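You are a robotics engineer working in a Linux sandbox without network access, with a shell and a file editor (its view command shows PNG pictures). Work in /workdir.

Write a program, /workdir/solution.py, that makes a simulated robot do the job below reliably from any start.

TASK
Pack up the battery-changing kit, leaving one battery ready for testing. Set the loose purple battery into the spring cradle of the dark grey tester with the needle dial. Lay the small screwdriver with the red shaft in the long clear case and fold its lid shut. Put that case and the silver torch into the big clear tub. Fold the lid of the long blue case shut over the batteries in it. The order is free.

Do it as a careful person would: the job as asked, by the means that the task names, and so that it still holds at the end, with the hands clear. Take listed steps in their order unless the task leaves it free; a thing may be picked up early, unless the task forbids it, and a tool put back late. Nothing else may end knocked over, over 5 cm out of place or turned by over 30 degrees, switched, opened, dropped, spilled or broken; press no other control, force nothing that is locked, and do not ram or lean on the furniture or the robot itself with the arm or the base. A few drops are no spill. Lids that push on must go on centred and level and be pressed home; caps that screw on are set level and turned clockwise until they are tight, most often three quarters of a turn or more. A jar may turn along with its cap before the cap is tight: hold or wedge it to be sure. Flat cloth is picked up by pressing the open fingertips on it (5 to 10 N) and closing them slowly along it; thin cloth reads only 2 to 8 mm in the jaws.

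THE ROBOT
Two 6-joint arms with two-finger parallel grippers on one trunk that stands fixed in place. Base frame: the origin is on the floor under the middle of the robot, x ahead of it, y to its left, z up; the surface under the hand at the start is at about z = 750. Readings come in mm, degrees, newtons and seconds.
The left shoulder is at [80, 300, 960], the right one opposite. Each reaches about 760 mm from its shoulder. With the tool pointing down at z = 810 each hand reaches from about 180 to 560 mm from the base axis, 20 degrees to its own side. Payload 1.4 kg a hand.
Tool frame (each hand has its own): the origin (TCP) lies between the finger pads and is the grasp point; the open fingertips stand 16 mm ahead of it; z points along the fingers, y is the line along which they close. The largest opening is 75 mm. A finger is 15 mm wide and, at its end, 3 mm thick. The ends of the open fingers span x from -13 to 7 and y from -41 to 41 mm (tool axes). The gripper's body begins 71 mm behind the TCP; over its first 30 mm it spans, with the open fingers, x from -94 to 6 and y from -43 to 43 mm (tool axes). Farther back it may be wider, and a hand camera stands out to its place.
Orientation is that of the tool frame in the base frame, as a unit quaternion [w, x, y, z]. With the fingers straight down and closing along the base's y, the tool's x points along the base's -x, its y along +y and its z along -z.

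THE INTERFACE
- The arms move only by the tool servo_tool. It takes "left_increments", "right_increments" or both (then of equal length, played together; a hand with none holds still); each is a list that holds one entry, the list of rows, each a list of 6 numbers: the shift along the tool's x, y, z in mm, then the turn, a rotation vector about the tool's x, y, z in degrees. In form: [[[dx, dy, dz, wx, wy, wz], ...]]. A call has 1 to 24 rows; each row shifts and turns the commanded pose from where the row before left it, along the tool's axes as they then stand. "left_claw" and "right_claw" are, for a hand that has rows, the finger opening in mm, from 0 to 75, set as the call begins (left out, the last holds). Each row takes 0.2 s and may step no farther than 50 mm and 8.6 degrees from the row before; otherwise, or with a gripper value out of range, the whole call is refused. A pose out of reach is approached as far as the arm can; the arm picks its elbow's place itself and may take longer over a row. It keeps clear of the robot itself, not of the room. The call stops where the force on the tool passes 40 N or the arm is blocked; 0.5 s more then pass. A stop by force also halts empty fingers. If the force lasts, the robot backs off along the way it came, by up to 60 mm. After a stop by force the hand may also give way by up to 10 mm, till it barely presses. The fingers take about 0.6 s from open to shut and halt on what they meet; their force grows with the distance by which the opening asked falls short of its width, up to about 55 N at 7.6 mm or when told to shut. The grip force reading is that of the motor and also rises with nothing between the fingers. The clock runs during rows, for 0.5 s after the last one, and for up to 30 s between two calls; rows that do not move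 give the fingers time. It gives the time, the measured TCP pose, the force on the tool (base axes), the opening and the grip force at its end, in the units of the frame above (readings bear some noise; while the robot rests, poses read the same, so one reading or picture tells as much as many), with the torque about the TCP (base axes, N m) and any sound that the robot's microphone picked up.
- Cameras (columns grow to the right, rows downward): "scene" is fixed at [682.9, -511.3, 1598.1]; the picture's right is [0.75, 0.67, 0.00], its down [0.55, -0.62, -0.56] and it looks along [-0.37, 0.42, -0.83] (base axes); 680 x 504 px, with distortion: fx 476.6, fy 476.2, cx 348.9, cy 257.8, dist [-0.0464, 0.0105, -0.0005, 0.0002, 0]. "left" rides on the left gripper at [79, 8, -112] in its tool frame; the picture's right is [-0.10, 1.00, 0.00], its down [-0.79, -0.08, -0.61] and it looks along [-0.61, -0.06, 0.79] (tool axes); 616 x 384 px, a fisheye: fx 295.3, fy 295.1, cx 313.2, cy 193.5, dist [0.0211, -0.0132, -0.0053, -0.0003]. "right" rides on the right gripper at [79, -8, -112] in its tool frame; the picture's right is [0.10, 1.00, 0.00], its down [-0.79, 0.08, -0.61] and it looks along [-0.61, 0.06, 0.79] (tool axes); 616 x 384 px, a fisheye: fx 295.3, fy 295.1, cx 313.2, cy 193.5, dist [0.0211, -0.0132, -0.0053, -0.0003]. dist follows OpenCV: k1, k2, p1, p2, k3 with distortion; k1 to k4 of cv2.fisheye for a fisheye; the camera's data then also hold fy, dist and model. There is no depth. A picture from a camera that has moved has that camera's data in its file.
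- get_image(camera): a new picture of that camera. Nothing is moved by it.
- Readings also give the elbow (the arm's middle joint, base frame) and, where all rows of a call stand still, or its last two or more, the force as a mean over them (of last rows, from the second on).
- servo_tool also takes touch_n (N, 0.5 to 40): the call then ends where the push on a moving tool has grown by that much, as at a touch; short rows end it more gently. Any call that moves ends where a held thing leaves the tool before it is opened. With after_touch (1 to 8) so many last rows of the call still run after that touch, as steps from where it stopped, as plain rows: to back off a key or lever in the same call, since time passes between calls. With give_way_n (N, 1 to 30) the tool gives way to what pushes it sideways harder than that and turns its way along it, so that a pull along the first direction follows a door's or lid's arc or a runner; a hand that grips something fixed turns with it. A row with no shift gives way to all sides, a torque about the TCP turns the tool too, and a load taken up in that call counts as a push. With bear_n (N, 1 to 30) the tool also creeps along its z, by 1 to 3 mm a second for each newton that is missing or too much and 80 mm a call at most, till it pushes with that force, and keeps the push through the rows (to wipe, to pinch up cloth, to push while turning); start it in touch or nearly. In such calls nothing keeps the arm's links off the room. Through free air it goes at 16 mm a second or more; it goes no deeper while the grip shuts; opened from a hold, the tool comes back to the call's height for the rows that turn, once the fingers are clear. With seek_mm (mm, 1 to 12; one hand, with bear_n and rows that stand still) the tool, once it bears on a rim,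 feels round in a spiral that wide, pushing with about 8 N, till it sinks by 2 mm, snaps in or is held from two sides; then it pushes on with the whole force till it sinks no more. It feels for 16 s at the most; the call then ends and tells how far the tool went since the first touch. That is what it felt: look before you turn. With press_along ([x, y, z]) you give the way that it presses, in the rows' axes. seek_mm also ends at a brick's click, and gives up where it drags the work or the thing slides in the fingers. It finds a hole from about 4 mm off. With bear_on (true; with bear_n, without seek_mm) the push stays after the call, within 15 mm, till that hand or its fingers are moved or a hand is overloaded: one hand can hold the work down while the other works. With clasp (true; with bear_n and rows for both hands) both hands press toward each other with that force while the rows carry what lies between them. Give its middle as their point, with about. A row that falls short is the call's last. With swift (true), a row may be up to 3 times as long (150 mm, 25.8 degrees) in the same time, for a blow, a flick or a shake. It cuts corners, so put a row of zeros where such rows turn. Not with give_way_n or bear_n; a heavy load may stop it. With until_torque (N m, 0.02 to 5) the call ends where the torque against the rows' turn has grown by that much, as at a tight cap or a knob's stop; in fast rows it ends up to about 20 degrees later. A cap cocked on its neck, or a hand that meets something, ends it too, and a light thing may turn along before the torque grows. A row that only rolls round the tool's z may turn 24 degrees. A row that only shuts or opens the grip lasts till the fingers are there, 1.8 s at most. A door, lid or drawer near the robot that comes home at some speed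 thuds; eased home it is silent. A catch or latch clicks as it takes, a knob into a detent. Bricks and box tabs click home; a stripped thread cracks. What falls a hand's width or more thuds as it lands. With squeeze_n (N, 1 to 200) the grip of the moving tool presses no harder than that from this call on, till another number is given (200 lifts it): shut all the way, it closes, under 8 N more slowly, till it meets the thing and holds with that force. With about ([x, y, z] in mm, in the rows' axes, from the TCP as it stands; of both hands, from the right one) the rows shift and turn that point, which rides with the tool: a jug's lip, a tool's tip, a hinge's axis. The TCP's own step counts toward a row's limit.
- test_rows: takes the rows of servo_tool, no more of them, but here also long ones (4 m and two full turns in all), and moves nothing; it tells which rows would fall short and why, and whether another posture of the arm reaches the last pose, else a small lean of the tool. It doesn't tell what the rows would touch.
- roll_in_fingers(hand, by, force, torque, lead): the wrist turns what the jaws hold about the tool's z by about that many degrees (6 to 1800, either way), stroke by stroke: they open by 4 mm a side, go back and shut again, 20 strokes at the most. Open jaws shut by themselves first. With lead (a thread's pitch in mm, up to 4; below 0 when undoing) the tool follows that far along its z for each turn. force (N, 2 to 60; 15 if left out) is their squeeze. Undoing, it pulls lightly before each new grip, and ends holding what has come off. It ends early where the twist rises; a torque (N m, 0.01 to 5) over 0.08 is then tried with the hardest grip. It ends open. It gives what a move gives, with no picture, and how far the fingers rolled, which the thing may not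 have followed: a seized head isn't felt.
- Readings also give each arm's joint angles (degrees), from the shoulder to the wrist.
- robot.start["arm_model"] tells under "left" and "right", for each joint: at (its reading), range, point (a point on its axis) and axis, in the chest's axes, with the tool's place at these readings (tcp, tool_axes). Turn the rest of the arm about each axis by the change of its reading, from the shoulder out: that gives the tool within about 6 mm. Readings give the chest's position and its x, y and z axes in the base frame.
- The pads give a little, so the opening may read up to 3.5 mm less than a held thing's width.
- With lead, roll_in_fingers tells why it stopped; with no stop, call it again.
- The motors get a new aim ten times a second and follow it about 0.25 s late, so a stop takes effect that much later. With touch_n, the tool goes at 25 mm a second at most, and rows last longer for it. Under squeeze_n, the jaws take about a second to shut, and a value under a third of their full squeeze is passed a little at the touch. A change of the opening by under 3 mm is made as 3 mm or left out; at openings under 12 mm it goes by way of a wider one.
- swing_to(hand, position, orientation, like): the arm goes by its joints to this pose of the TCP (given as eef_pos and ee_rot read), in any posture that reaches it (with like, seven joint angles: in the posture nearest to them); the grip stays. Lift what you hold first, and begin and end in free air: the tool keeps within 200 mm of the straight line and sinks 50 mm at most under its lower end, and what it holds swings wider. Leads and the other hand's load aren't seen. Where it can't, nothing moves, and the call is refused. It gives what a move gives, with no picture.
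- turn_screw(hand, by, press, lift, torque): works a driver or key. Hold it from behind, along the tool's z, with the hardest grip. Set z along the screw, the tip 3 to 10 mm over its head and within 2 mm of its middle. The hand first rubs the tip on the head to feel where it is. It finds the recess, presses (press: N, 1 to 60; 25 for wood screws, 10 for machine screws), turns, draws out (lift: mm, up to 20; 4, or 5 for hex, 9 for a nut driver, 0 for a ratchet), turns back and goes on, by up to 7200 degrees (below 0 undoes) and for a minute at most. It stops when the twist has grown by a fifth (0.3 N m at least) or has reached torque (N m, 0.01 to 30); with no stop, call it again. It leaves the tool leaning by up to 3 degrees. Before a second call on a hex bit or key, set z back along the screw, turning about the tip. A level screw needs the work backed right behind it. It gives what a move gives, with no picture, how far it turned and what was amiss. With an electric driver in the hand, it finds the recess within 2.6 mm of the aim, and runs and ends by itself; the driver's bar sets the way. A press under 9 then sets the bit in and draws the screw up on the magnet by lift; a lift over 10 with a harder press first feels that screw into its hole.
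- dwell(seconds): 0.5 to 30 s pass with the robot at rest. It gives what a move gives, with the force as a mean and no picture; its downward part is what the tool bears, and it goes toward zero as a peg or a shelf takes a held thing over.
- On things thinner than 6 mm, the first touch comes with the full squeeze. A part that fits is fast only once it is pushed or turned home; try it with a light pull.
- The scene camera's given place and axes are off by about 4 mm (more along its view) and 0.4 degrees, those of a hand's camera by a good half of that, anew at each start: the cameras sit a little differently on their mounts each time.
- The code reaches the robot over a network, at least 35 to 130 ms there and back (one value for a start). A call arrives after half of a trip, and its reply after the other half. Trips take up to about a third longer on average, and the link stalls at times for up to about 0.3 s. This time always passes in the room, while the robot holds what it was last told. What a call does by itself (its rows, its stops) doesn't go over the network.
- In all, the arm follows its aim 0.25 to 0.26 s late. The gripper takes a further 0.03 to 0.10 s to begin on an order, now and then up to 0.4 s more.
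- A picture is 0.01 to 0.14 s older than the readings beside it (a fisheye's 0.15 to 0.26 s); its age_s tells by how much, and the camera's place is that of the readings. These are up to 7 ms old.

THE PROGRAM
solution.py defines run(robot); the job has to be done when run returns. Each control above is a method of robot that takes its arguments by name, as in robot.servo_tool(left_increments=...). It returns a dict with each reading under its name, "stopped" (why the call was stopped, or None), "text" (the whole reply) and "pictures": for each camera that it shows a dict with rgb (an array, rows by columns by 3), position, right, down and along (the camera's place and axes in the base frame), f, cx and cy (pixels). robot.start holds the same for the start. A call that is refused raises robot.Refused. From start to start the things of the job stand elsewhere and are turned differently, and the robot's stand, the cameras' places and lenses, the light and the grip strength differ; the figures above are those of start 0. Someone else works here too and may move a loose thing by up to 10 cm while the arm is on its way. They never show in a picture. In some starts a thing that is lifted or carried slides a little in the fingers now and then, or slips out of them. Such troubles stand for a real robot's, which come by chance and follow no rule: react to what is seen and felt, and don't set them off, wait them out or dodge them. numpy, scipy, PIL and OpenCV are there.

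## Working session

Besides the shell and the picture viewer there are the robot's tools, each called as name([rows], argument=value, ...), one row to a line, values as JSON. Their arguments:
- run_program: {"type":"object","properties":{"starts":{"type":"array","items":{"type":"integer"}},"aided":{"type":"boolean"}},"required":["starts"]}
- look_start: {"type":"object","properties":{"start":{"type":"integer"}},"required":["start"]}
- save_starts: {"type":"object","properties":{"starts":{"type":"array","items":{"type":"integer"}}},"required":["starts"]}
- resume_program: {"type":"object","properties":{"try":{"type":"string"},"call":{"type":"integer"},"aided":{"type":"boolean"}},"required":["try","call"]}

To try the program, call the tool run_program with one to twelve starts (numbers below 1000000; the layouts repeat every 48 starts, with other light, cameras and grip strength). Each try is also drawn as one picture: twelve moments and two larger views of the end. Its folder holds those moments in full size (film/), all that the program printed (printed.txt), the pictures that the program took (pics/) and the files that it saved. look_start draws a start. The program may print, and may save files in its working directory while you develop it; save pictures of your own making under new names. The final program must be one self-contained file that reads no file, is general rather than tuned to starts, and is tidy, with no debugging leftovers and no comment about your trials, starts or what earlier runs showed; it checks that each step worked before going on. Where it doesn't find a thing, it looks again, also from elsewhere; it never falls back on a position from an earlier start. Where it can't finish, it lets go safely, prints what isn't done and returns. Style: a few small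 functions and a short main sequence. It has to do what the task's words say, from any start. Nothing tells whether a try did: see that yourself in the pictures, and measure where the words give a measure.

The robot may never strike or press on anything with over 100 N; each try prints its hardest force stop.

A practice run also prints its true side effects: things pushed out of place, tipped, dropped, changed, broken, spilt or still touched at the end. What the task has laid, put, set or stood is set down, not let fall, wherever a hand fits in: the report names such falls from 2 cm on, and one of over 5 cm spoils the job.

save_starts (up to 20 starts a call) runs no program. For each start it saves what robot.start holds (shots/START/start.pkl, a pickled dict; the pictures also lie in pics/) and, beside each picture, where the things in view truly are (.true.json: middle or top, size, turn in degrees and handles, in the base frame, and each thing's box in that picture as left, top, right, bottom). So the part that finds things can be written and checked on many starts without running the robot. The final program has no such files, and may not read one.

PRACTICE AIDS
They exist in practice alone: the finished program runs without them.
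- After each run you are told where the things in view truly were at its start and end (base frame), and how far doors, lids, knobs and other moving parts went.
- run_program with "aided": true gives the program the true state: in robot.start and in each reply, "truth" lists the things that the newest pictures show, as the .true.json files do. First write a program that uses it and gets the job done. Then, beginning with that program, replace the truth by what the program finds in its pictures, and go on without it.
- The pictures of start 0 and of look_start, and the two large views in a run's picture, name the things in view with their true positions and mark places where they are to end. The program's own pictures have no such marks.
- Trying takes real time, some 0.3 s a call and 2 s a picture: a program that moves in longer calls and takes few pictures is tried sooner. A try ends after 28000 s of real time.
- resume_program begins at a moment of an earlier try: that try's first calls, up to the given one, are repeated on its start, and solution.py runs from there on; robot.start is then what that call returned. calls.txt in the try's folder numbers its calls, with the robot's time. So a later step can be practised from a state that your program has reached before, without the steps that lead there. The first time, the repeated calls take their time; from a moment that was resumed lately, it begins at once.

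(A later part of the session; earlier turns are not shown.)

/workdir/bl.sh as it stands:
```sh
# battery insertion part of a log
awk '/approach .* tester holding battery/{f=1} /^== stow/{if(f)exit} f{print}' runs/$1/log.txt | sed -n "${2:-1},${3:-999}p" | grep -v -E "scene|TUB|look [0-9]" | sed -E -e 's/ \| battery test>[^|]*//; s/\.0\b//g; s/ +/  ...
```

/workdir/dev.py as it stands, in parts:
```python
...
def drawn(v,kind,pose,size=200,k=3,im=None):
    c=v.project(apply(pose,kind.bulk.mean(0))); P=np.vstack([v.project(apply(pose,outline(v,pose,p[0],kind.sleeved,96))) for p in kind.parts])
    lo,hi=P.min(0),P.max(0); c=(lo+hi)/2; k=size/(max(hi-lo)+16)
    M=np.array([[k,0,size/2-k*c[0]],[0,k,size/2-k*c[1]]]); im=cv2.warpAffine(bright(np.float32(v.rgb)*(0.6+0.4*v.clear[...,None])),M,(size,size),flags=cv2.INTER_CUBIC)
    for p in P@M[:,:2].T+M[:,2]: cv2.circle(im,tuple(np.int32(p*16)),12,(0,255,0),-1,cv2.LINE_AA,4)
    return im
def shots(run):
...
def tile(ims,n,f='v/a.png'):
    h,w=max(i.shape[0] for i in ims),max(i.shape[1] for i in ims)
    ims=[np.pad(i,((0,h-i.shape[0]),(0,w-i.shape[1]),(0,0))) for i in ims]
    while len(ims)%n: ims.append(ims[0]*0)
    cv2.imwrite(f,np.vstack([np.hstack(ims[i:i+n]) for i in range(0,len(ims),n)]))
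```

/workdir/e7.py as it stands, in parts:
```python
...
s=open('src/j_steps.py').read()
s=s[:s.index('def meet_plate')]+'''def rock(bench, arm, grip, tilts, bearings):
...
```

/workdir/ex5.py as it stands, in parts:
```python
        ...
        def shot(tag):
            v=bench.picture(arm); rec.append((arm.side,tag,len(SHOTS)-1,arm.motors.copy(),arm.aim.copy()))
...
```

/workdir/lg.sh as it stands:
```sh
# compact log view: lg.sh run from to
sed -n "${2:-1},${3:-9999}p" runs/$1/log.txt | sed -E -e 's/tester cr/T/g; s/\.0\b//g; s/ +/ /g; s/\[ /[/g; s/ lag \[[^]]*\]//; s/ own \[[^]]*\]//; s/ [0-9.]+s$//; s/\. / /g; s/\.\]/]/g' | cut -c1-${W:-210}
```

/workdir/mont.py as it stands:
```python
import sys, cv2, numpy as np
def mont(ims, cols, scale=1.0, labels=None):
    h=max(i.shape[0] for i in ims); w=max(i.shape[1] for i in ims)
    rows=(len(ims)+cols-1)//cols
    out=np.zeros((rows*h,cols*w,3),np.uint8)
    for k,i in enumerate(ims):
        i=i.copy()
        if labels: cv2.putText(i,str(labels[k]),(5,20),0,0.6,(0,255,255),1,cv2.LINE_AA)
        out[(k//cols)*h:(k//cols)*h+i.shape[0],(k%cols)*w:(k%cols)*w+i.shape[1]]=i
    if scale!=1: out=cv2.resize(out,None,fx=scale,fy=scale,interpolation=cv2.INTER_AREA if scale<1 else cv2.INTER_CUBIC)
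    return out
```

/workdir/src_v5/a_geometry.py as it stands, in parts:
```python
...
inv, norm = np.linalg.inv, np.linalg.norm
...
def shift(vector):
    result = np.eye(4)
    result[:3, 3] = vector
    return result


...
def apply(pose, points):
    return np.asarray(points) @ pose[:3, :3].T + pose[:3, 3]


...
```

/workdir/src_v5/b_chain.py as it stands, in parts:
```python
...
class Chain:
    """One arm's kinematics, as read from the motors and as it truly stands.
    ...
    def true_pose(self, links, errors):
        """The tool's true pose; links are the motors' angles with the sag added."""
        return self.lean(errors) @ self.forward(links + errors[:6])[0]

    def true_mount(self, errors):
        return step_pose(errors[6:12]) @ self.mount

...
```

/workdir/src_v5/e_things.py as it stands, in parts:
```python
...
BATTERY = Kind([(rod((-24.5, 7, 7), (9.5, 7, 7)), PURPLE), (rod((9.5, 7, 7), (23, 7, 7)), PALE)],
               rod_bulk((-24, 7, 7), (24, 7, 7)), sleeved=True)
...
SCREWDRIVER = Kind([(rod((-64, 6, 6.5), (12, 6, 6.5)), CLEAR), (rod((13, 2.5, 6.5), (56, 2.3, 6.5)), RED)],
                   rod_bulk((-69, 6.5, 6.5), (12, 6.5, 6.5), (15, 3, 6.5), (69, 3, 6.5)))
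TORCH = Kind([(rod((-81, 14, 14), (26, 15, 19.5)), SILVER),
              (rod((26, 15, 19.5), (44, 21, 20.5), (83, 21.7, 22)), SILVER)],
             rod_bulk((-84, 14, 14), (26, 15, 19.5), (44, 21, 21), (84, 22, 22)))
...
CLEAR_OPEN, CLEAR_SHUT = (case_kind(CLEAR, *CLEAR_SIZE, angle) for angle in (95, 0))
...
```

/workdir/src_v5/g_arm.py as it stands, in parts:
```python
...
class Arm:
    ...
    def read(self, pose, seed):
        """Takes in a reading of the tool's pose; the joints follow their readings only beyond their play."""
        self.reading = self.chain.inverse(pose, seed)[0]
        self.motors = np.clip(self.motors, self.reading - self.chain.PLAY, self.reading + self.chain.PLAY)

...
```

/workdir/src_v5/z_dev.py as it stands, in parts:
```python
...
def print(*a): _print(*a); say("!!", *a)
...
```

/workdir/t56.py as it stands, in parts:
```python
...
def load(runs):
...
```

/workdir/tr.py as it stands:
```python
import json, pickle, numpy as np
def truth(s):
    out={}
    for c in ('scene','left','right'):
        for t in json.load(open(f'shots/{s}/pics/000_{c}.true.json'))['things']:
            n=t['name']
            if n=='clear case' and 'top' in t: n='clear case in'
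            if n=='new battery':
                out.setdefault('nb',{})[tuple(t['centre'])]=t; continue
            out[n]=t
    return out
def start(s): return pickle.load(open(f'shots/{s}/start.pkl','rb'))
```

```bash
cd /workdir && W=200 bash lg.sh 019_start4 | awk '/^== stow_case/{f=1} f' | sed -E 's/ t[0-9.]+ / /; s/ z \[[^]]*\] F/ F/; s/\| battery test>[^|]*//' | grep -v -E "scene [0-9]|look" | cut -c1-170 | head -130
```

```text
== stow_case t 250.9 call 157
 approach left clear case holding None cost 0 goal (440.8 94.1 772) x [-38.6 92.3 0 ] z [0 0 -100]
 #158 l (439 96.7 903.8) F [5.6 -3.3 0.2] gap 75.1 0.1 
 search ['CLEAR_SHUT'] (430.5 118.7 750) yaw -67.4 agree 0.93 moved [-0.2 0.6 -0.1]
 #161 l (438.8 96.5 903.9) F [6.9 -3.4 0.4] gap 75.1 0.1 
 #162 l (439.6 93.9 804.6) F [-0.8 0.8 1.9] gap 75.1 0.1 
 search ['CLEAR_SHUT'] (430.7 118.6 750) yaw -67.5 agree 0.92 moved [0.2 -0.1 -0.1]
 settled [-0.7 -0.9 0.5 0.3 0.2 0.2]
 #164 l (439.2 94.6 771) F [-0.8 -0.7 2.1] gap 75.1 0 
 #165 l (440.4 95.2 771.7) F [2.4 -2.6 0.1] gap 75.1 0.1 
 settled [-0.3 0.6 -0.3 -0.2 0.3 0.2]
 #166 l (440.5 95.1 772.4) F [0.4 -0.8 0.5] gap 67.6 28.2 
 approach left None holding clear case cost 0 goal (403.8 57.9 772.4) x [-50 86.6 0.1] z [-0 0.1 -100 ]
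 #167 l (442 94.6 902.7) F [-2.4 1.4 -2.7] gap 67.6 28.2 screwdriver>430,110,891,112/14 | case>433,118,889,-68/19 | inhand [0.5 0.7 -0.8] yaw -1 span 19/27
 #168 l (405.5 58.5 911.6) F [5.2 -3.1 0.3] gap 67.6 27.9 screwdriver>391,72,899,119/14 | case>392,80,898,-60/20 | inhand [0.1 -1 -0.6] yaw -0 span 20/26
 #171 l (401.2 58.6 802.7) F [0.6 0.5 0.8] gap 67.6 28 screwdriver>387,72,791,119/15 | case>388,80,790,-60/20 | inhand [0.4 -0.8 0.1] yaw -0 span 20/27
 #172 l (401.7 58.1 801.9) F [-7.1 4.5 0.2] gap 67.6 28.2 inhand [0.4 -0 -0.2] yaw -1 span 20/29
 #173 l (403.9 58.5 801.4) F [1.8 -0.5 -1.7] gap 67.6 28.1 screwdriver>389,73,789,119/14 | case>391,81,788,-60/19 | inhand [-0.4 0.2 -0.5] yaw -0 span 19/27
 #174 l (404 59.2 804.6) F [5.3 -4.5 -2 ] gap 67.6 28.2 screwdriver>389,73,792,120/14 | case>391,81,791,-60/20 | inhand [0.2 -0.2 -0.7] yaw -0 span 20/26
 settled [0.2 1.4 0.1 0.1 0.1 0.3]
 #175 l (403.1 58.6 773.3) F [3.5 -2.5 0.8] gap 67.6 27.8 screwdriver>388,73,762,119/15 | case>390,81,760,-60/21 | inhand [-0.4 -0.2 -0.5] yaw 0 span 21/27
 settled [-0.7 0.7 0.9 0.2 0.1 -0.1]
 #176 l (402.8 58.7 773.2) F [1.6 -0.7 0.4] gap 67.6 28.2 
 #177 l (402.9 58.7 773.2) F [0.4 -0.4 -0.6] gap 75.1 0.1 
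 #178 l (404.4 59.2 910.6) F [-0.4 0.1 -2.6] gap 75.1 0.1 
 search ['CLEAR_SHUT'] (390.4 80.5 750) yaw -60.3 agree 0.93 moved [0 -0.2 -0.2]
 approach right clear case holding None cost 0 goal (402.5 59.2 771.9) x [-48.6 85.3 -19.1] z [9.5 -16.6 -98.2]
 #180 l (178.2 600.7 932) F [0.9 1.9 0.6] gap 75.1 0 
 #181 r (377.5 44.2 907) F [-4.8 -5.4 -1.3] gap 74.8 0 
 #182 r (377.5 44.3 907) F [-4.3 -5.4 -2 ] gap 74.8 0.1 
 search ['CLEAR_SHUT'] (391.2 80.6 750) yaw -60.7 agree 0.87 moved [0.9 0.1 -0.3]
 #185 r (377.2 43.9 907.4) F [-3.7 -4.6 -1.4] gap 74.8 0 
 #186 r (400.8 64.1 802.3) F [-5.5 -4.8 0.4] gap 74.8 0 
 search ['CLEAR_SHUT'] (391.2 80.6 750) yaw -60.7 agree 0.95 moved [-0 0 -0.1]
 settled [0.5 -0.8 -1.1 -0 0 -0.1]
 #188 r (404.2 58.9 771.4) F [-0.6 0.5 1.7] gap 74.8 0.1 
 settled [1 -0.4 -0.5 0 0 -0.2]
 #189 r (404.3 58.8 770.7) F [2.4 3.6 1.4] gap 67.6 28.4 
 approach right tub holding clear case cost 5.5 goal (654.2 -262.4 787.6) x [5.3 98.2 -18.1] z [32.1 -18.8 -92.8]
 #190 r (379 42.5 901.7) F [-4.7 -6.1 -3.5] gap 67.6 28.5 screwdriver>364,57,891,120/15 | case>366,65,890,-60/21 | inhand [-0.6 -0.2 -0.4] yaw 0 span 21/28
 #191 r (612.3 -261.8 914.2) F [-6.9 -0.2 -2.4] gap 67.6 28.1 screwdriver>591,-244,897,91/19 | case>614,-237,904,-89/41 | inhand [0.6 -1.4 1.1] yaw 1 span 41/47
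 search ['TUB'] (643.8 -234.6 750) yaw 0.8 agree 0.78 moved [-0.3 2.5 0.3]
 #194 r (641.9 -254.4 813.4) F [-8.2 -0.8 -0.9] gap 67.6 28.3 screwdriver>621,-235,797,91/18 | case>644,-228,803,-89/40 | inhand [-1 -1.1 0.6] yaw 0 span 40/46
 #195 r (642.4 -252.5 816.2) F [-6.6 -0.8 -0.9] gap 67.6 28.7 screwdriver>621,-233,799,92/18 | case>644,-226,806,-88/40 | inhand [-1 -1.3 0.9] yaw 1 span 40/46
 #196 r (645.7 -252.3 820.4) F [6 0.5 -1.8] gap 67.6 28.5 screwdriver>625,-234,803,91/18 | case>648,-226,809,-89/41 | inhand [-0.8 -1.2 -0.5] yaw -0 span 41/47
 #197 r (642.6 -253.9 814) F [-5.6 0.2 -1.5] gap 67.6 28.4 screwdriver>622,-235,797,91/18 | case>645,-228,803,-89/41 | inhand [-0.5 -1 -0 ] yaw 0 span 41/47
 #198 r (643.4 -254.6 818.6) F [-4.8 0 -0.9] gap 67.6 28.5 screwdriver>622,-235,802,91/18 | case>645,-228,808,-89/40 | inhand [-1.2 -1.5 0.6] yaw 0 span 40/47
 settled [-0.3 -0.7 1.2 -0.2 0.2 0.1]
 #199 r (651.3 -260.2 784.2) F [-6.9 0.9 0.5] gap 67.6 28.3 screwdriver>630,-241,768,91/17 | case>653,-234,774,-89/40 | inhand [-0.8 -1.3 0.8] yaw 0 span 40/47
 #200 r (653.2 -260.7 784.5) F [-15.1 -1.5 0.5] gap 67.6 28.4 screwdriver>632,-242,768,91/18 | case>655,-235,774,-89/41 | inhand [-0.3 -1.2 0.6] yaw 0 span 41/47
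 #201 r (655.4 -259.8 785.5) F [7.5 -0.1 -1.9] gap 67.6 28.2 screwdriver>634,-241,768,91/17 | case>657,-234,774,-89/41 | inhand [-0.4 -1.9 -0.3] yaw 0 span 41/47
 settled [1.3 0 -2.2 -0 -0.3 -0.1]
 #202 r (654.7 -259.3 785.4) F [-1.1 -0.1 0.1] gap 67.6 28 
 #203 r (655.7 -259.3 784.7) F [3.1 -0.3 0.8] gap 75.1 0 screwdriver>634,-241,765,92/15 | case>657,-233,765,-88/23
 #204 r (614.2 -257.8 913.1) F [0.9 0.8 -2.6] gap 75.1 0.1 
 search ['CLEAR_SHUT'] (658.6 -232.8 757) yaw -87.5 agree 0.79 moved [1.4 1.6 1.7]
== state stow_torch at call 205
== stow_torch t 319.3 call 205
 approach right torch holding None cost 0 goal (419.8 -324.7 770) x [13.4 -99.1 0 ] z [0 0 -100]
 #206 r (422.5 -326.7 910) F [4.7 1.4 0.3] gap 75.1 0 
 #207 r (417.5 -325 906.9) F [3.6 0.5 -0.3] gap 75.1 0 
 search ['TORCH'] (412.8 -277.1 750) yaw 99.4 agree 0.56 moved [-1 3 1.7]
 #210 r (416.7 -325.2 907.7) F [3.4 -0.5 -0.6] gap 46.4 0.1 
 #211 r (419.5 -321.1 800.5) F [0.7 -1 2 ] gap 46.4 0 
 search ['TORCH'] (412.2 -271.1 750) yaw 98.6 agree 0.51 moved [-0.5 6 -0.7]
 #213 r (416.3 -315 799.3) F [6.4 -0.4 -1.5] gap 46.4 0.1 
 #214 r (416.3 -315.7 799.9) F [-0.3 -0.1 -2.8] gap 46.4 0 
 #215 r (421.3 -316.1 802.9) F [1.3 1 -1.3] gap 46.4 0 
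 #216 r (420.9 -315.1 802.6) F [3.1 1.2 -0.4] gap 46.4 0 
 settled [1.9 0.5 0.6 0.1 -0.4 0.1]
 #217 r (418.1 -315.4 769.9) F [-1.2 0.7 3 ] gap 46.4 0.1 
 settled [-1 0.2 -0.1 0 0.1 -0.3]
 #218 r (417.6 -315.5 768.2) F [-1.4 -0.3 1.7] gap 29.6 29.4 
 approach right tub holding torch cost 6.2 goal (590.3 -280 776.5) x [1.5 -100 -0.1] z [17.4 0.3 -98.5]
 #219 r (416.9 -325.7 901) F [0.3 0.4 -5.1] gap 29.6 28.8 torch>409,-286,905,97/45 | inhand [-4.2 2.6 0.2] yaw -1 span 45/44
 #220 r (581.8 -281 902.8) F [-6.2 -1.4 -3.5] gap 29.6 29.2 torch>578,-241,907,90/52 | inhand [-4.6 2.5 1.1] yaw -1 span 52/43
 search ['BLUE_SHUT'] (651.9 -501.8 750) yaw -95.7 agree 0.48 moved [159.7 2.3 -6 ]
 search ['TUB'] (644.2 -234 750) yaw 0.4 agree 0.87 moved [0.4 0.6 -0.4]
 #223 r (579.8 -278.2 797) F [1 -0.4 -0.7] gap 29.6 28.3 torch>577,-239,801,89/51 | inhand [-5.4 2 0.6] yaw -1 span 51/44
!! stow_torch: something is in the way of the right hand
 approach right tub holding torch cost 6.2 goal (590.3 -278.9 776.5) x [0.7 -100 -0.1] z [17.4 0.2 -98.5]
 #224 r (580.5 -279.7 896.7) F [-14.2 -1.5 -3.7] gap 29.6 28.7 screwdriver>631,-241,765,93/14 | case>654,-233,764,-87/21 | torch>577,-240,902,90/51 | inhand [-4.9 2.2 1.8
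 #225 r (583.8 -280.3 910.2) F [-5.9 -1.7 -3.7] gap 29.6 29.7 torch>580,-240,914,89/51 | inhand [-4.4 3.1 0.6] yaw -1 span 51/43
 search ['BLUE_SHUT'] (490.1 -504.4 750) yaw -91.3 agree 0.46 moved [-2.1 -0.3 -1.5]
 search ['TUB'] (643.3 -234.2 750) yaw 0.9 agree 0.85 moved [-0.9 -0.2 0.5]
 #228 r (580 -280.1 796.4) F [0.9 -0.3 0.2] gap 29.6 29.2 torch>577,-240,801,90/50 | inhand [-4.5 1.7 1.1] yaw -1 span 50/44
!! stow_torch: something is in the way of the right hand
 approach right tub holding torch cost 6.2 goal (589.7 -279.6 776.5) x [1.5 -100 -0.1] z [17.4 0.4 -98.5]
 #229 r (580.9 -278.7 896.4) F [-7 -0.8 -4.1] gap 29.6 29.2 tub>640,-234,808,1/116 | torch>578,-239,901,89/51 | inhand [-5 2 1.4] yaw -1 span 51/44
 #230 r (580 -279.9 895.6) F [-0.4 0.5 -4.3] gap 29.6 29.1 torch>576,-240,899,90/51 | inhand [-4.6 2.9 0.1] yaw -1 span 51/44
 search ['BLUE_SHUT'] (651.8 -502.6 750) yaw -95.7 agree 0.50 moved [159.6 1.5 -5.9]
 search ['TUB'] (643 -234.7 750) yaw 0.7 agree 0.83 moved [-0.2 -0.5 -0.1]
 #233 r (578.5 -280.6 795.1) F [0.7 -0.2 -0.7] gap 29.6 28.8 torch>575,-240,799,90/51 | inhand [-4 2.3 0.5] yaw -1 span 51/43
!! stow_torch: something is in the way of the right hand
 approach right tub holding torch cost 6.2 goal (589.4 -280 776.5) x [1.3 -100 -0.1] z [17.4 0.3 -98.5]
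 #234 r (579.9 -280.3 897.8) F [-15.3 -1.9 -5.5] gap 29.6 28.7 screwdriver>629,-241,765,94/14 | case>652,-233,764,-87/21 | torch>576,-241,902,90/51 | inhand [-5.3 2.7 0.9
 #235 r (583.1 -280.7 901.4) F [7.5 1.7 -1.6] gap 29.6 29.4 torch>579,-241,905,90/51 | inhand [-4.9 3 0.4] yaw -1 span 51/43
 search ['BLUE_SHUT'] (651.9 -503.1 750) yaw -95.7 agree 0.50 moved [159.7 1 -5.9]
 search ['TUB'] (641.6 -234.3 750) yaw 1 agree 0.83 moved [-1.4 0.4 0.3]
 #238 r (577.7 -281.6 798.4) F [1 0.7 -0.6] gap 29.6 29.3 torch>574,-241,802,90/51 | inhand [-4 2.3 0.3] yaw -1 span 51/44
 #239 r (578.6 -278.6 799.8) F [-9.9 -1.4 -2.2] gap 29.6 29.2 torch>575,-239,804,90/51 | inhand [-4.9 2.1 0.8] yaw -1 span 51/43
 #240 r (580.5 -278.7 801.2) F [3.5 1.2 -1.9] gap 29.6 29.2 torch>577,-238,804,90/51 | inhand [-3.9 2.2 -0.5] yaw -1 span 51/43
 #241 r (580.4 -281.5 800.1) F [0.2 0.5 -3.1] gap 29.6 28.9 torch>577,-241,804,90/51 | inhand [-4 2.1 0.5] yaw -1 span 51/43
 #242 r (577.3 -281.4 800) F [-3.3 -0.7 -3 ] gap 29.6 29.4 torch>574,-241,803,90/51 | inhand [-4.2 2.3 -0.4] yaw -1 span 51/44
 settled [-5.3 -1.4 -8 -0.1 1.4 -0.2]
 #243 r (585.2 -279.2 772.8) F [-12.3 -2.3 0 ] gap 29.6 29.7 torch>582,-239,777,90/52 | inhand [-4.4 1.7 0.9] yaw -1 span 52/43
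 #244 r (587.5 -278.8 773.3) F [5.1 2 -1.8] gap 29.6 29.4 torch>584,-239,777,90/52 | inhand [-4.7 1.9 0.1] yaw -1 span 52/44
 #245 r (587 -279.5 773.5) F [4.6 1.3 -1.7] gap 29.6 29.3 inhand [-4.1 1.8 -0 ] yaw -1 span 52/44
 settled [-1.2 0.4 -3 0.1 0.2 -0.3]
 #246 r (586.4 -279.2 772.7) F [-4 0.5 -0.8] gap 29.6 29.7 
 #247 r (586.7 -279.3 772.1) F [3 0.6 -0.1] gap 38.6 0 torch>587,-239,776,90/44
 #248 r (584.3 -280.9 910.9) F [-5.5 -1 -0.8] gap 38.6 0.1 
 search ['TORCH'] (593.6 -237.2 757) yaw 89.9 agree 0.35 moved [7 -2.3 -0.9]
== state return_tub at call 249
== return_tub t 384.4 call 249
 #250 r (182.3 -599.7 931.8) F [1 0 -1.3] gap 38.6 0.1 
end t 390.4 cpu 47.141231587 MB 278
```

```bash
cd /workdir && cat > t63.py <<'EOF'
# held things: overlay the believed pose
exec(open("dev.py").read())
import sys
name=sys.argv[1]; ims=[]
K={'battery':(BATTERY,7),'torch':(TORCH,17),'screwdriver':(SCREWDRIVER,6.5),'clear case':(CLEAR_SHUT,14)}[name]
for run in sorted(glob.glob('runs/019_*')):
    get,S=shots(run); idx=[i for i,s in enumerate(S) if s['held']==name]
    for i in idx[:int(sys.argv[2])]:
        v=get(i); tool=v.chain.true_pose(v.links,v.chain.errors); tool=v.pose@inv(v.chain.true_mount(v.chain.errors))
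        pose=tool@v.shot['hold']@shift(-K[1]*Z)
        im=drawn(v,K[0],pose,300); cv2.putText(im,run[9:]+' %d'%i,(2,12),0,0.45,(0,255,255),1); ims.append(im)
tile(ims,4)
EOF
python3 t63.py battery 2
```

```text
(no output)
```

View /workdir/v/a.png

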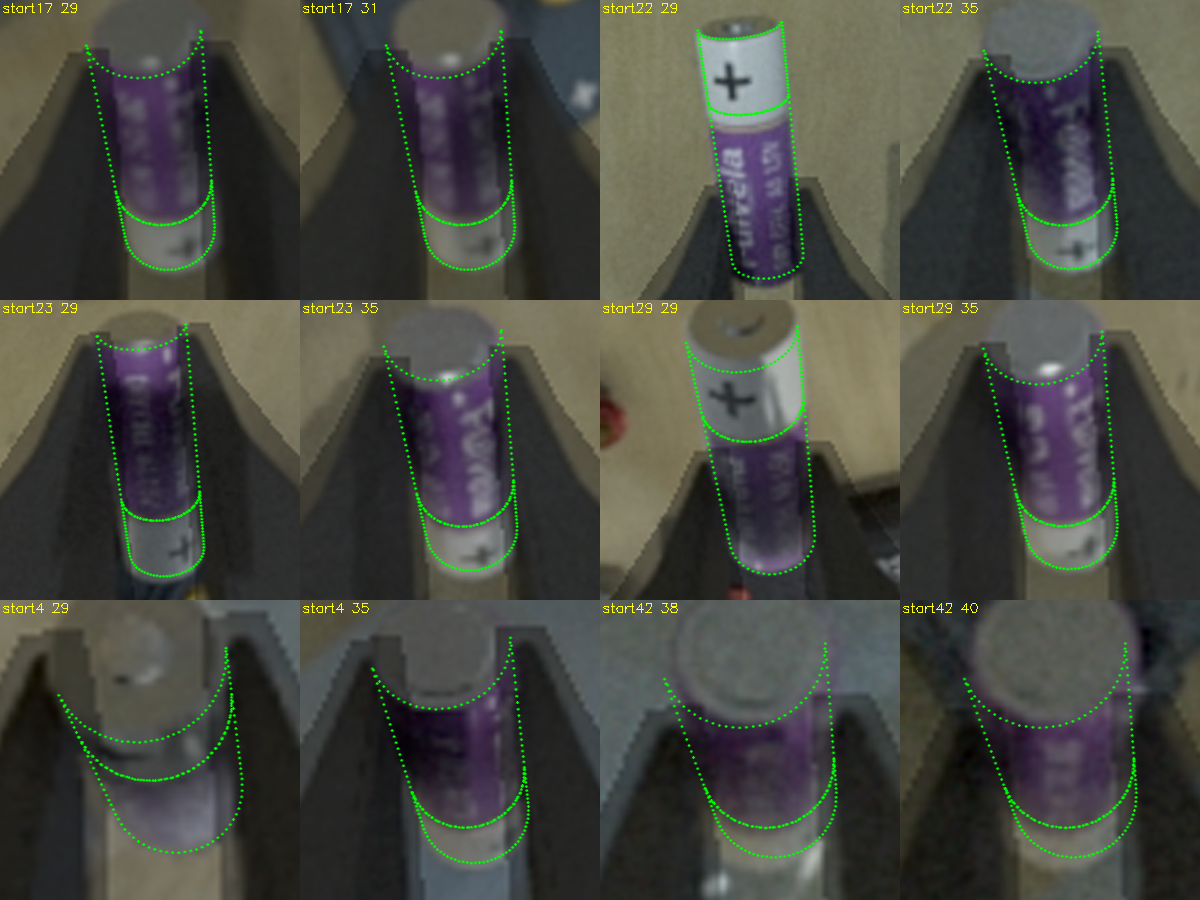

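```bash
cd /workdir && cat > t64.py <<'EOF'
# in-hand error in the tool frame, with frame offset taken out
exec(open("dev.py").read())
TR={"screwdriver": ("small screwdriver", 7,6.5), "torch": ("torch", 22,17), "battery": ("doubtful battery", 7,7), "clear case": ("clear case", 9.5,14)}
for run in sorted(glob.glob('runs/0%s_*'%sys.argv[1])):
    st,S=pickle.load(open(run+'/shots.pkl','rb')); ch={h:Chain(st,h) for h in ('left','right')}
    print(run,{h:[s['errors'] for s in S if s['side']==h][-1][6:12].round(1).tolist() for h in ch})
    for i,s in enumerate(S):
        if s['held'] and s['truth']:
            T={t['name']:t for t in s['truth'] if 'centre' in t or t['name']=='tester cradle'}; n,z,h=TR[s['held']]
            if n not in T: continue
            k=ch[s['side']]; tool=s['pose']@inv(k.true_mount(s['errors'])); mine=apply(tool@s['hold'],(z-h)*Z)
            offs=[np.array(T[a].get('centre',T[a].get('top'))[:2])-s['things'][b][:2,3] for a,b in (('tester cradle','tester'),('clear plastic tub','tub')) if a in T and b in s['things']]
            off=np.r_[offs[0],0] if offs else np.zeros(3)
            d=np.array(T[n]['centre'])-off-mine
            print('   %3d %s %-11s'%(i,s['side'][0],s['held']),'frame',off[:2].round(1),'world',d.round(1),'tool',(tool[:3,:3].T@d).round(1))
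EOF
python3 t64.py 19 | cut -c1-140
```

```text
runs/019_start17 {'left': [-3.1, -1.8, -2.1, -0.1, -0.1, -0.1], 'right': [-0.8, 4.8, -2.9, -0.2, -0.2, 0.0]}
    18 l screwdriver frame [-6.9 -2. ] world [-1.9 -1.8  0.4] tool [ 2.2 -1.5 -0.1]
    20 l screwdriver frame [-6.9 -2. ] world [-2.1 -0.9  0. ] tool [ 2.2 -0.5  0.1]
    29 l battery     frame [-6.9 -2. ] world [ 0.6 -0.4  0.3] tool [-0.2  0.7  0.1]
    31 l battery     frame [-6.5 -2.2] world [ 0.7 -1.3 -0. ] tool [-1.1  0.8  0.6]
    32 l battery     frame [-6.6 -4.4] world [0.2 1.7 0.4] tool [ 1.7  0.1 -0.4]
    43 l clear case  frame [-7.6 -3.7] world [ 1.2 -1.3 -0.9] tool [-1.3 -0.6  1.3]
    49 r clear case  frame [-7.6 -3.7] world [ 1.3 -1.   0.6] tool [-1.4 -1.  -0.3]
    55 r torch       frame [-7.6 -3.7] world [3.  1.  0.6] tool [-3.   0.9 -0.8]
runs/019_start22 {'left': [1.3, 1.5, -3.6, -0.1, -0.1, -0.0], 'right': [0.6, 2.5, -2.5, -0.1, -0.1, -0.0]}
    18 l screwdriver frame [0.1 0.3] world [-1.2  0.2  1. ] tool [ 0.7 -1.2 -0.9]
    20 l screwdriver frame [0.1 0.3] world [-1.   1.1  1.1] tool [ 1.4 -0.7 -1. ]
    29 l battery     frame [0.1 0.3] world [-0.2 -1.4  1.4] tool [-1.3 -0.5 -1.4]
    35 l battery     frame [0.1 0.3] world [ 1.  -1.7 -1.2] tool [-1.4  0.4  1.8]
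    37 l battery     frame [ 1.1 -0.6] world [ 0.3 -0.6 -0.5] tool [-0.5  0.   0.7]
    38 l battery     frame [ 1.1 -2.7] world [-0.5  1.6 -0.7] tool [ 1.4 -1.2 -0. ]
    49 r clear case  frame [ 1.6 -0.7] world [1.3 0.3 0.9] tool [-1.5  0.4 -0.6]
    55 r torch       frame [ 1.6 -0.7] world [ 1.4 -0.8  1.8] tool [-1.4 -1.1 -1.7]
runs/019_start23 {'left': [-3.6, -0.7, 4.0, -0.1, 0.2, 0.1], 'right': [0.7, 3.4, 0.1, -0.1, -0.1, 0.0]}
    18 l screwdriver frame [ 5.5 -4.7] world [ 0.8 -0.9  1.8] tool [-1.2  0.3 -1.8]
    20 l screwdriver frame [ 5.5 -4.7] world [ 1.5 -0.1  2.5] tool [-1.1  1.4 -2.3]
    29 l battery     frame [ 5.5 -4.7] world [ 1.2 -0.4 -1.2] tool [-0.9  0.6  1.3]
    35 l battery     frame [ 5.5 -4.7] world [ 1.  -4.1 -4.5] tool [-3.8 -1.2  4.7]
    37 l battery     frame [ 5.8 -5.1] world [ 0.8 -4.9 -3.7] tool [-4.6 -0.6  4.1]
    38 l battery     frame [  5.7 -10.4] world [ 0.5  0.2 -4. ] tool [ 0.2 -2.3  3.3]
    39 l battery     frame [  5.3 -12.8] world [ 1.8  3.1 -4. ] tool [ 3.4 -1.7  3.8]
    40 l battery     frame [ 6.9 -9. ] world [ 0.8 -0.7 -4.7] tool [-0.7 -2.3  4.1]
    41 l battery     frame [ 6.2 -9. ] world [ 1.1 -0.8 -4. ] tool [-0.8 -1.7  3.8]
    42 l battery     frame [-5.2  0.6] world [ 14.  -11.9  -3. ] tool [-14.9   6.1   9.4]
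    48 l battery     frame [-5.2  0.6] world [10.6 -5.8 -1.9] tool [-3.6  7.4  9. ]
    50 l battery     frame [ 5.5 -4.9] world [-0.5 -1.1 -1.4] tool [-1.  -1.1  1. ]
    52 l battery     frame [ 5.7 -4.8] world [-0.7 -0.3 -0.5] tool [-0.4 -0.8  0.1]
    53 l battery     frame [ 5.7 -5.7] world [-0.6  0.4 -0.4] tool [ 0.2 -0.8 -0.1]
    64 l clear case  frame [ 5.3 -2.7] world [-1.2 -0.4 -0.2] tool [ 1.2 -0.2 -0.2]
    66 l clear case  frame [ 5.3 -2.7] world [-0.7 -0.4 -0.5] tool [ 0.8 -0.2  0.3]
    72 r torch       frame [ 5.3 -2.7] world [-4.1 -1.1  0.9] tool [ 3.8 -0.9 -2. ]
runs/019_start29 {'left': [1.0, -0.9, -0.3, -0.1, -0.2, 0.1], 'right': [-0.7, -0.6, -0.6, -0.1, -0.2, -0.1]}
    18 l screwdriver frame [ 2.2 -1. ] world [-2.3 -0.2 -1.8] tool [ 2.3 -0.6  1.7]
    20 l screwdriver frame [ 2.2 -1. ] world [-2.5 -0.7 -1.5] tool [ 2.5 -1.   1.3]
    29 l battery     frame [ 2.2 -1. ] world [-0.6 -1.2  0.5] tool [ 1.   0.4 -0.9]
    35 l battery     frame [ 2.2 -1. ] world [ 0.2 -0.3 -0.2] tool [-0.3  0.1  0.3]
    37 l battery     frame [ 2.5 -1.5] world [-0.9 -0.2  0.3] tool [-0.4 -0.4 -0.8]
    38 l battery     frame [ 2.4 -4.7] world [-0.5  3.   0.4] tool [ 2.7 -0.8 -1. ]
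    49 l clear case  frame [ 2.8 -0.9] world [ 0.4 -1.4  1. ] tool [-0.7 -1.3 -0.9]
    55 l torch       frame [ 2.8 -0.9] world [ 1.  -0.4  0.1] tool [-1.  -0.5 -0.1]
runs/019_start4 {'left': [2.0, 1.1, -1.5, -0.1, 0.1, 0.1], 'right': [3.5, -1.2, -1.0, 0.2, -0.4, -0.3]}
    18 r screwdriver frame [-2.5  1.5] world [ 2.2 -3.5 -0.4] tool [ 4.1 -0.6 -0.3]
    20 r screwdriver frame [-2.5  1.5] world [ 2.2 -3.5  0.5] tool [ 4.  -0.8 -1.1]
    29 l battery     frame [-2.5  1.5] world [ 1.4 -1.4 -0.7] tool [0.2 0.7 1.9]
    35 l battery     frame [-2.5  1.5] world [ 0.9 -1.7 -0.8] tool [-1.2  0.5  1.6]
    37 l battery     frame [-0.7 -0.3] world [-0.8  0.1 -0.4] tool [-0.1 -0.8 -0.2]
    38 l battery     frame [-0.7 -2.8] world [-1.   2.4 -0.1] tool [ 1.9 -1.3 -1.2]
    49 l clear case  frame [-0.6 -0.7] world [-0.2  0.5 -0.1] tool [0.6 0.1 0.1]
    55 r clear case  frame [-0.6 -0.7] world [-0.9  0.6  0.7] tool [ 0.4 -0.6 -1.1]
    61 r torch       frame [-0.6 -0.7] world [-3.  -4.5  0.3] tool [ 4.4  3.  -0.7]
    63 r torch       frame [-0.6 -0.7] world [-2.9 -3.9 -0.2] tool [ 3.9  2.9 -0.3]
    65 r torch       frame [-0.6 -0.7] world [-3.2 -3.8 -1. ] tool [3.8 3.3 0.6]
    67 r torch       frame [-0.6 -0.7] world [-3.4 -3.8 -0.5] tool [ 3.8  3.5 -0. ]
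runs/019_start42 {'left': [-2.0, -0.6, -2.7, -0.2, -0.2, -0.1], 'right': [-4.1, 0.4, 1.6, -0.3, -0.2, 0.0]}
    21 r screwdriver frame [-2.   0.8] world [1.  0.4 2.2] tool [-2.  -0.8 -1.1]
    23 r screwdriver frame [-2.   0.8] world [1.2 0.  1.8] tool [-1.6 -1.2 -1. ]
    38 l battery     frame [-2.   0.8] world [ 0.8 -1.7 -0.8] tool [-0.9  0.4  1.8]
    40 l battery     frame [-0.6 -0.8] world [-0.8 -0.6 -0.5] tool [-0.7 -0.8  0.2]
    41 l battery     frame [-1.  -5.1] world [-1.1  4.1 -0.8] tool [ 3.2 -2.2 -1.9]
    73 l clear case  frame [-0.3 -1.7] world [-1.3  1.8  2.7] tool [-1.5  1.6 -2.7]
    79 r clear case  frame [-0.3 -1.7] world [-1.5  1.5  1. ] tool [ 1.3 -1.3 -1.5]
    85 r torch       frame [-0.3 -1.7] world [-0.3 -2.2 -0.2] tool [2.2 0.4 0.2]
```

```bash
cd /workdir && sed -n 118,150p runs/019_start23/log.txt | sed -E 's/ +/ /g; s/ own \[[^]]*\]//' | cut -c1-220
```

```text
 #82 t134.8 l (535.7 291.7 905.0) z [ 12.6 9.3 -98.8] F [ 7.7 -0.4 0.4] gap 12.9 27.6 battery>552,274,890,-61/17 | inhand [ 7.5 2.9 -2.1] yaw -1 span 17/14
 look 29 (#83) matches 380 0.3s
 scene 30
 search ['TORCH'] (301.8 -89.7 750.0) yaw -88.9 agree 0.36 moved [-6.9 -1.8 0.4] 0.3s
 #85 t137.7 l (568.1 290.8 800.6) z [ 13.9 9.4 -98.6] F [-7.2 0.4 0.5] gap 12.9 27.7 battery>584,273,787,-61/17 | inhand [ 7.3 2.5 -0.8] yaw -1 span 17/14
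 #86 t138.6 l (572.3 290.0 799.7) z [ 15.6 9. -98.4] F [ 7.3 -1.2 -0.6] gap 12.9 28.0 battery>589,271,785,-61/18 | inhand [ 8.6 2.2 -2.3] yaw -1 span 18/14
 #87 t139.4 l (570.2 289.5 799.0) z [ 15.1 8.7 -98.5] F [-3.4 0. -1.1] gap 12.9 27.1 battery>587,271,784,-60/17 | inhand [ 8.1 2.5 -2.6] yaw -0 span 17/14
 #88 t140.2 l (568.6 290.3 800.2) z [ 14.2 9. -98.6] F [ 0.3 -1.2 -1.9] gap 12.9 27.9 battery>585,273,785,-61/17 | inhand [ 7. 3.1 -2.7] yaw -1 span 17/14
 #89 t140.9 l (568.8 290.1 801.2) z [ 14.3 9. -98.6] F [-2.8 0.4 -0.7] gap 12.9 27.9 battery>586,272,787,-60/17 | inhand [ 8.2 3.4 -1.8] yaw -0 span 17/14
 settled [-1.4 0.2 -0.2 -0. 0.3 0. ] lag [ 0.2 -0.1 -1. 0.5 0.6 0.3]
 #90 t142.3 l (575.2 294.1 770.9) z [ 15.1 9.1 -98.4] F [-12.7 0.3 1.9] gap 12.9 27.5 battery>592,276,757,-61/17 | inhand [ 7.9 3. -1.5] yaw -1 span 17/14
 settled [ 0.2 1.2 0.9 0. -0.2 -0. ] lag [-0.2 0.9 -0.6 0.1 0.5 -0.2]
 #91 t143.2 l (575.9 294.5 771.3) z [ 15.4 9.4 -98.4] F [-2.5 0.4 1.8] gap 12.9 27.6 
 #92 t144.5 l (575.1 293.9 771.1) z [ 15.2 9. -98.4] F [-1. -0.5 -0.3] gap 19.1 0.1 
 #93 t147.1 l (539.5 291.5 905.8) z [ 14.2 9.1 -98.6] F [ 1. 0.2 -1.9] gap 19.1 0.0 
 look 31 (#94) matches 404 0.3s
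 search ['BATTERY'] (585.0 280.4 750.0) yaw -59.7 agree 0.89 moved [-0.3 -0.8 0.3] 0.0s
 approach left battery holding None cost 0.0 goal (577.6 293.1 768.6) x [-46.8 80. -37.5] z [ 18.9 -32.3 -92.7]
 #95 t149.9 l (563.9 315.8 906.9) z [ 18.6 -32.7 -92.7] F [-6. -1.6 -0.5] gap 74.9 0.1 
 look 32 (#96) matches 236 0.2s
 scene 33
 search ['BATTERY'] (584.8 280.8 750.0) yaw -60.5 agree 0.95 moved [-0.2 0.4 -0.8] 0.0s
 #98 t153.2 l (564.5 316.7 907.0) z [ 18.8 -32.7 -92.6] F [-2.2 -0.6 -0.6] gap 24.2 0.0 
 #99 t155.5 l (570.7 305.2 797.8) z [ 18.6 -32.6 -92.7] F [0.6 0.7 2.2] gap 24.2 0.0 
 look 34 (#100) matches 142 0.2s
 search ['BATTERY'] (585.0 280.6 750.0) yaw -60.4 agree 0.89 moved [ 0.2 -0.2 0.1] 0.0s
 settled [-0.6 0.9 -0.5 -0. -0. 0.2] lag [ 0.4 0.8 -0.2 0.2 0.3 0. ]
 #101 t157.1 l (575.3 293.5 766.4) z [ 17.8 -32.3 -93. ] F [-7.9 0.9 0.3] gap 24.2 0.0 
 #102 t157.9 l (577.1 292.9 767.5) z [ 18.1 -32.7 -92.8] F [-12.5 -0.2 1.7] gap 24.2 0.0 
 settled [-0.6 -0.5 -1.1 -0. 0.2 -0.2] lag [ 0.1 0.7 -0.6 0.1 -0.3 -0.1]
 #103 t159.3 l (578.5 292.5 768.2) z [ 18.3 -32.9 -92.6] F [-5.3 0.5 1.8] gap 12.9 29.6 
 approach left tester holding battery cost 2.6 goal (613.9 166.8 789.9) x [24.8 96.9 2. ] z [ 62. -14.3 -77.1]
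 #104 t161.3 l (562.9 315.5 901.5) z [ 18.2 -32.6 -92.8] F [-5.8 -2.2 -3.7] gap 12.9 29.3 battery>577,295,888,-60/14 | inhand [11.3 2. -2.1] yaw -0 span 14/14
```

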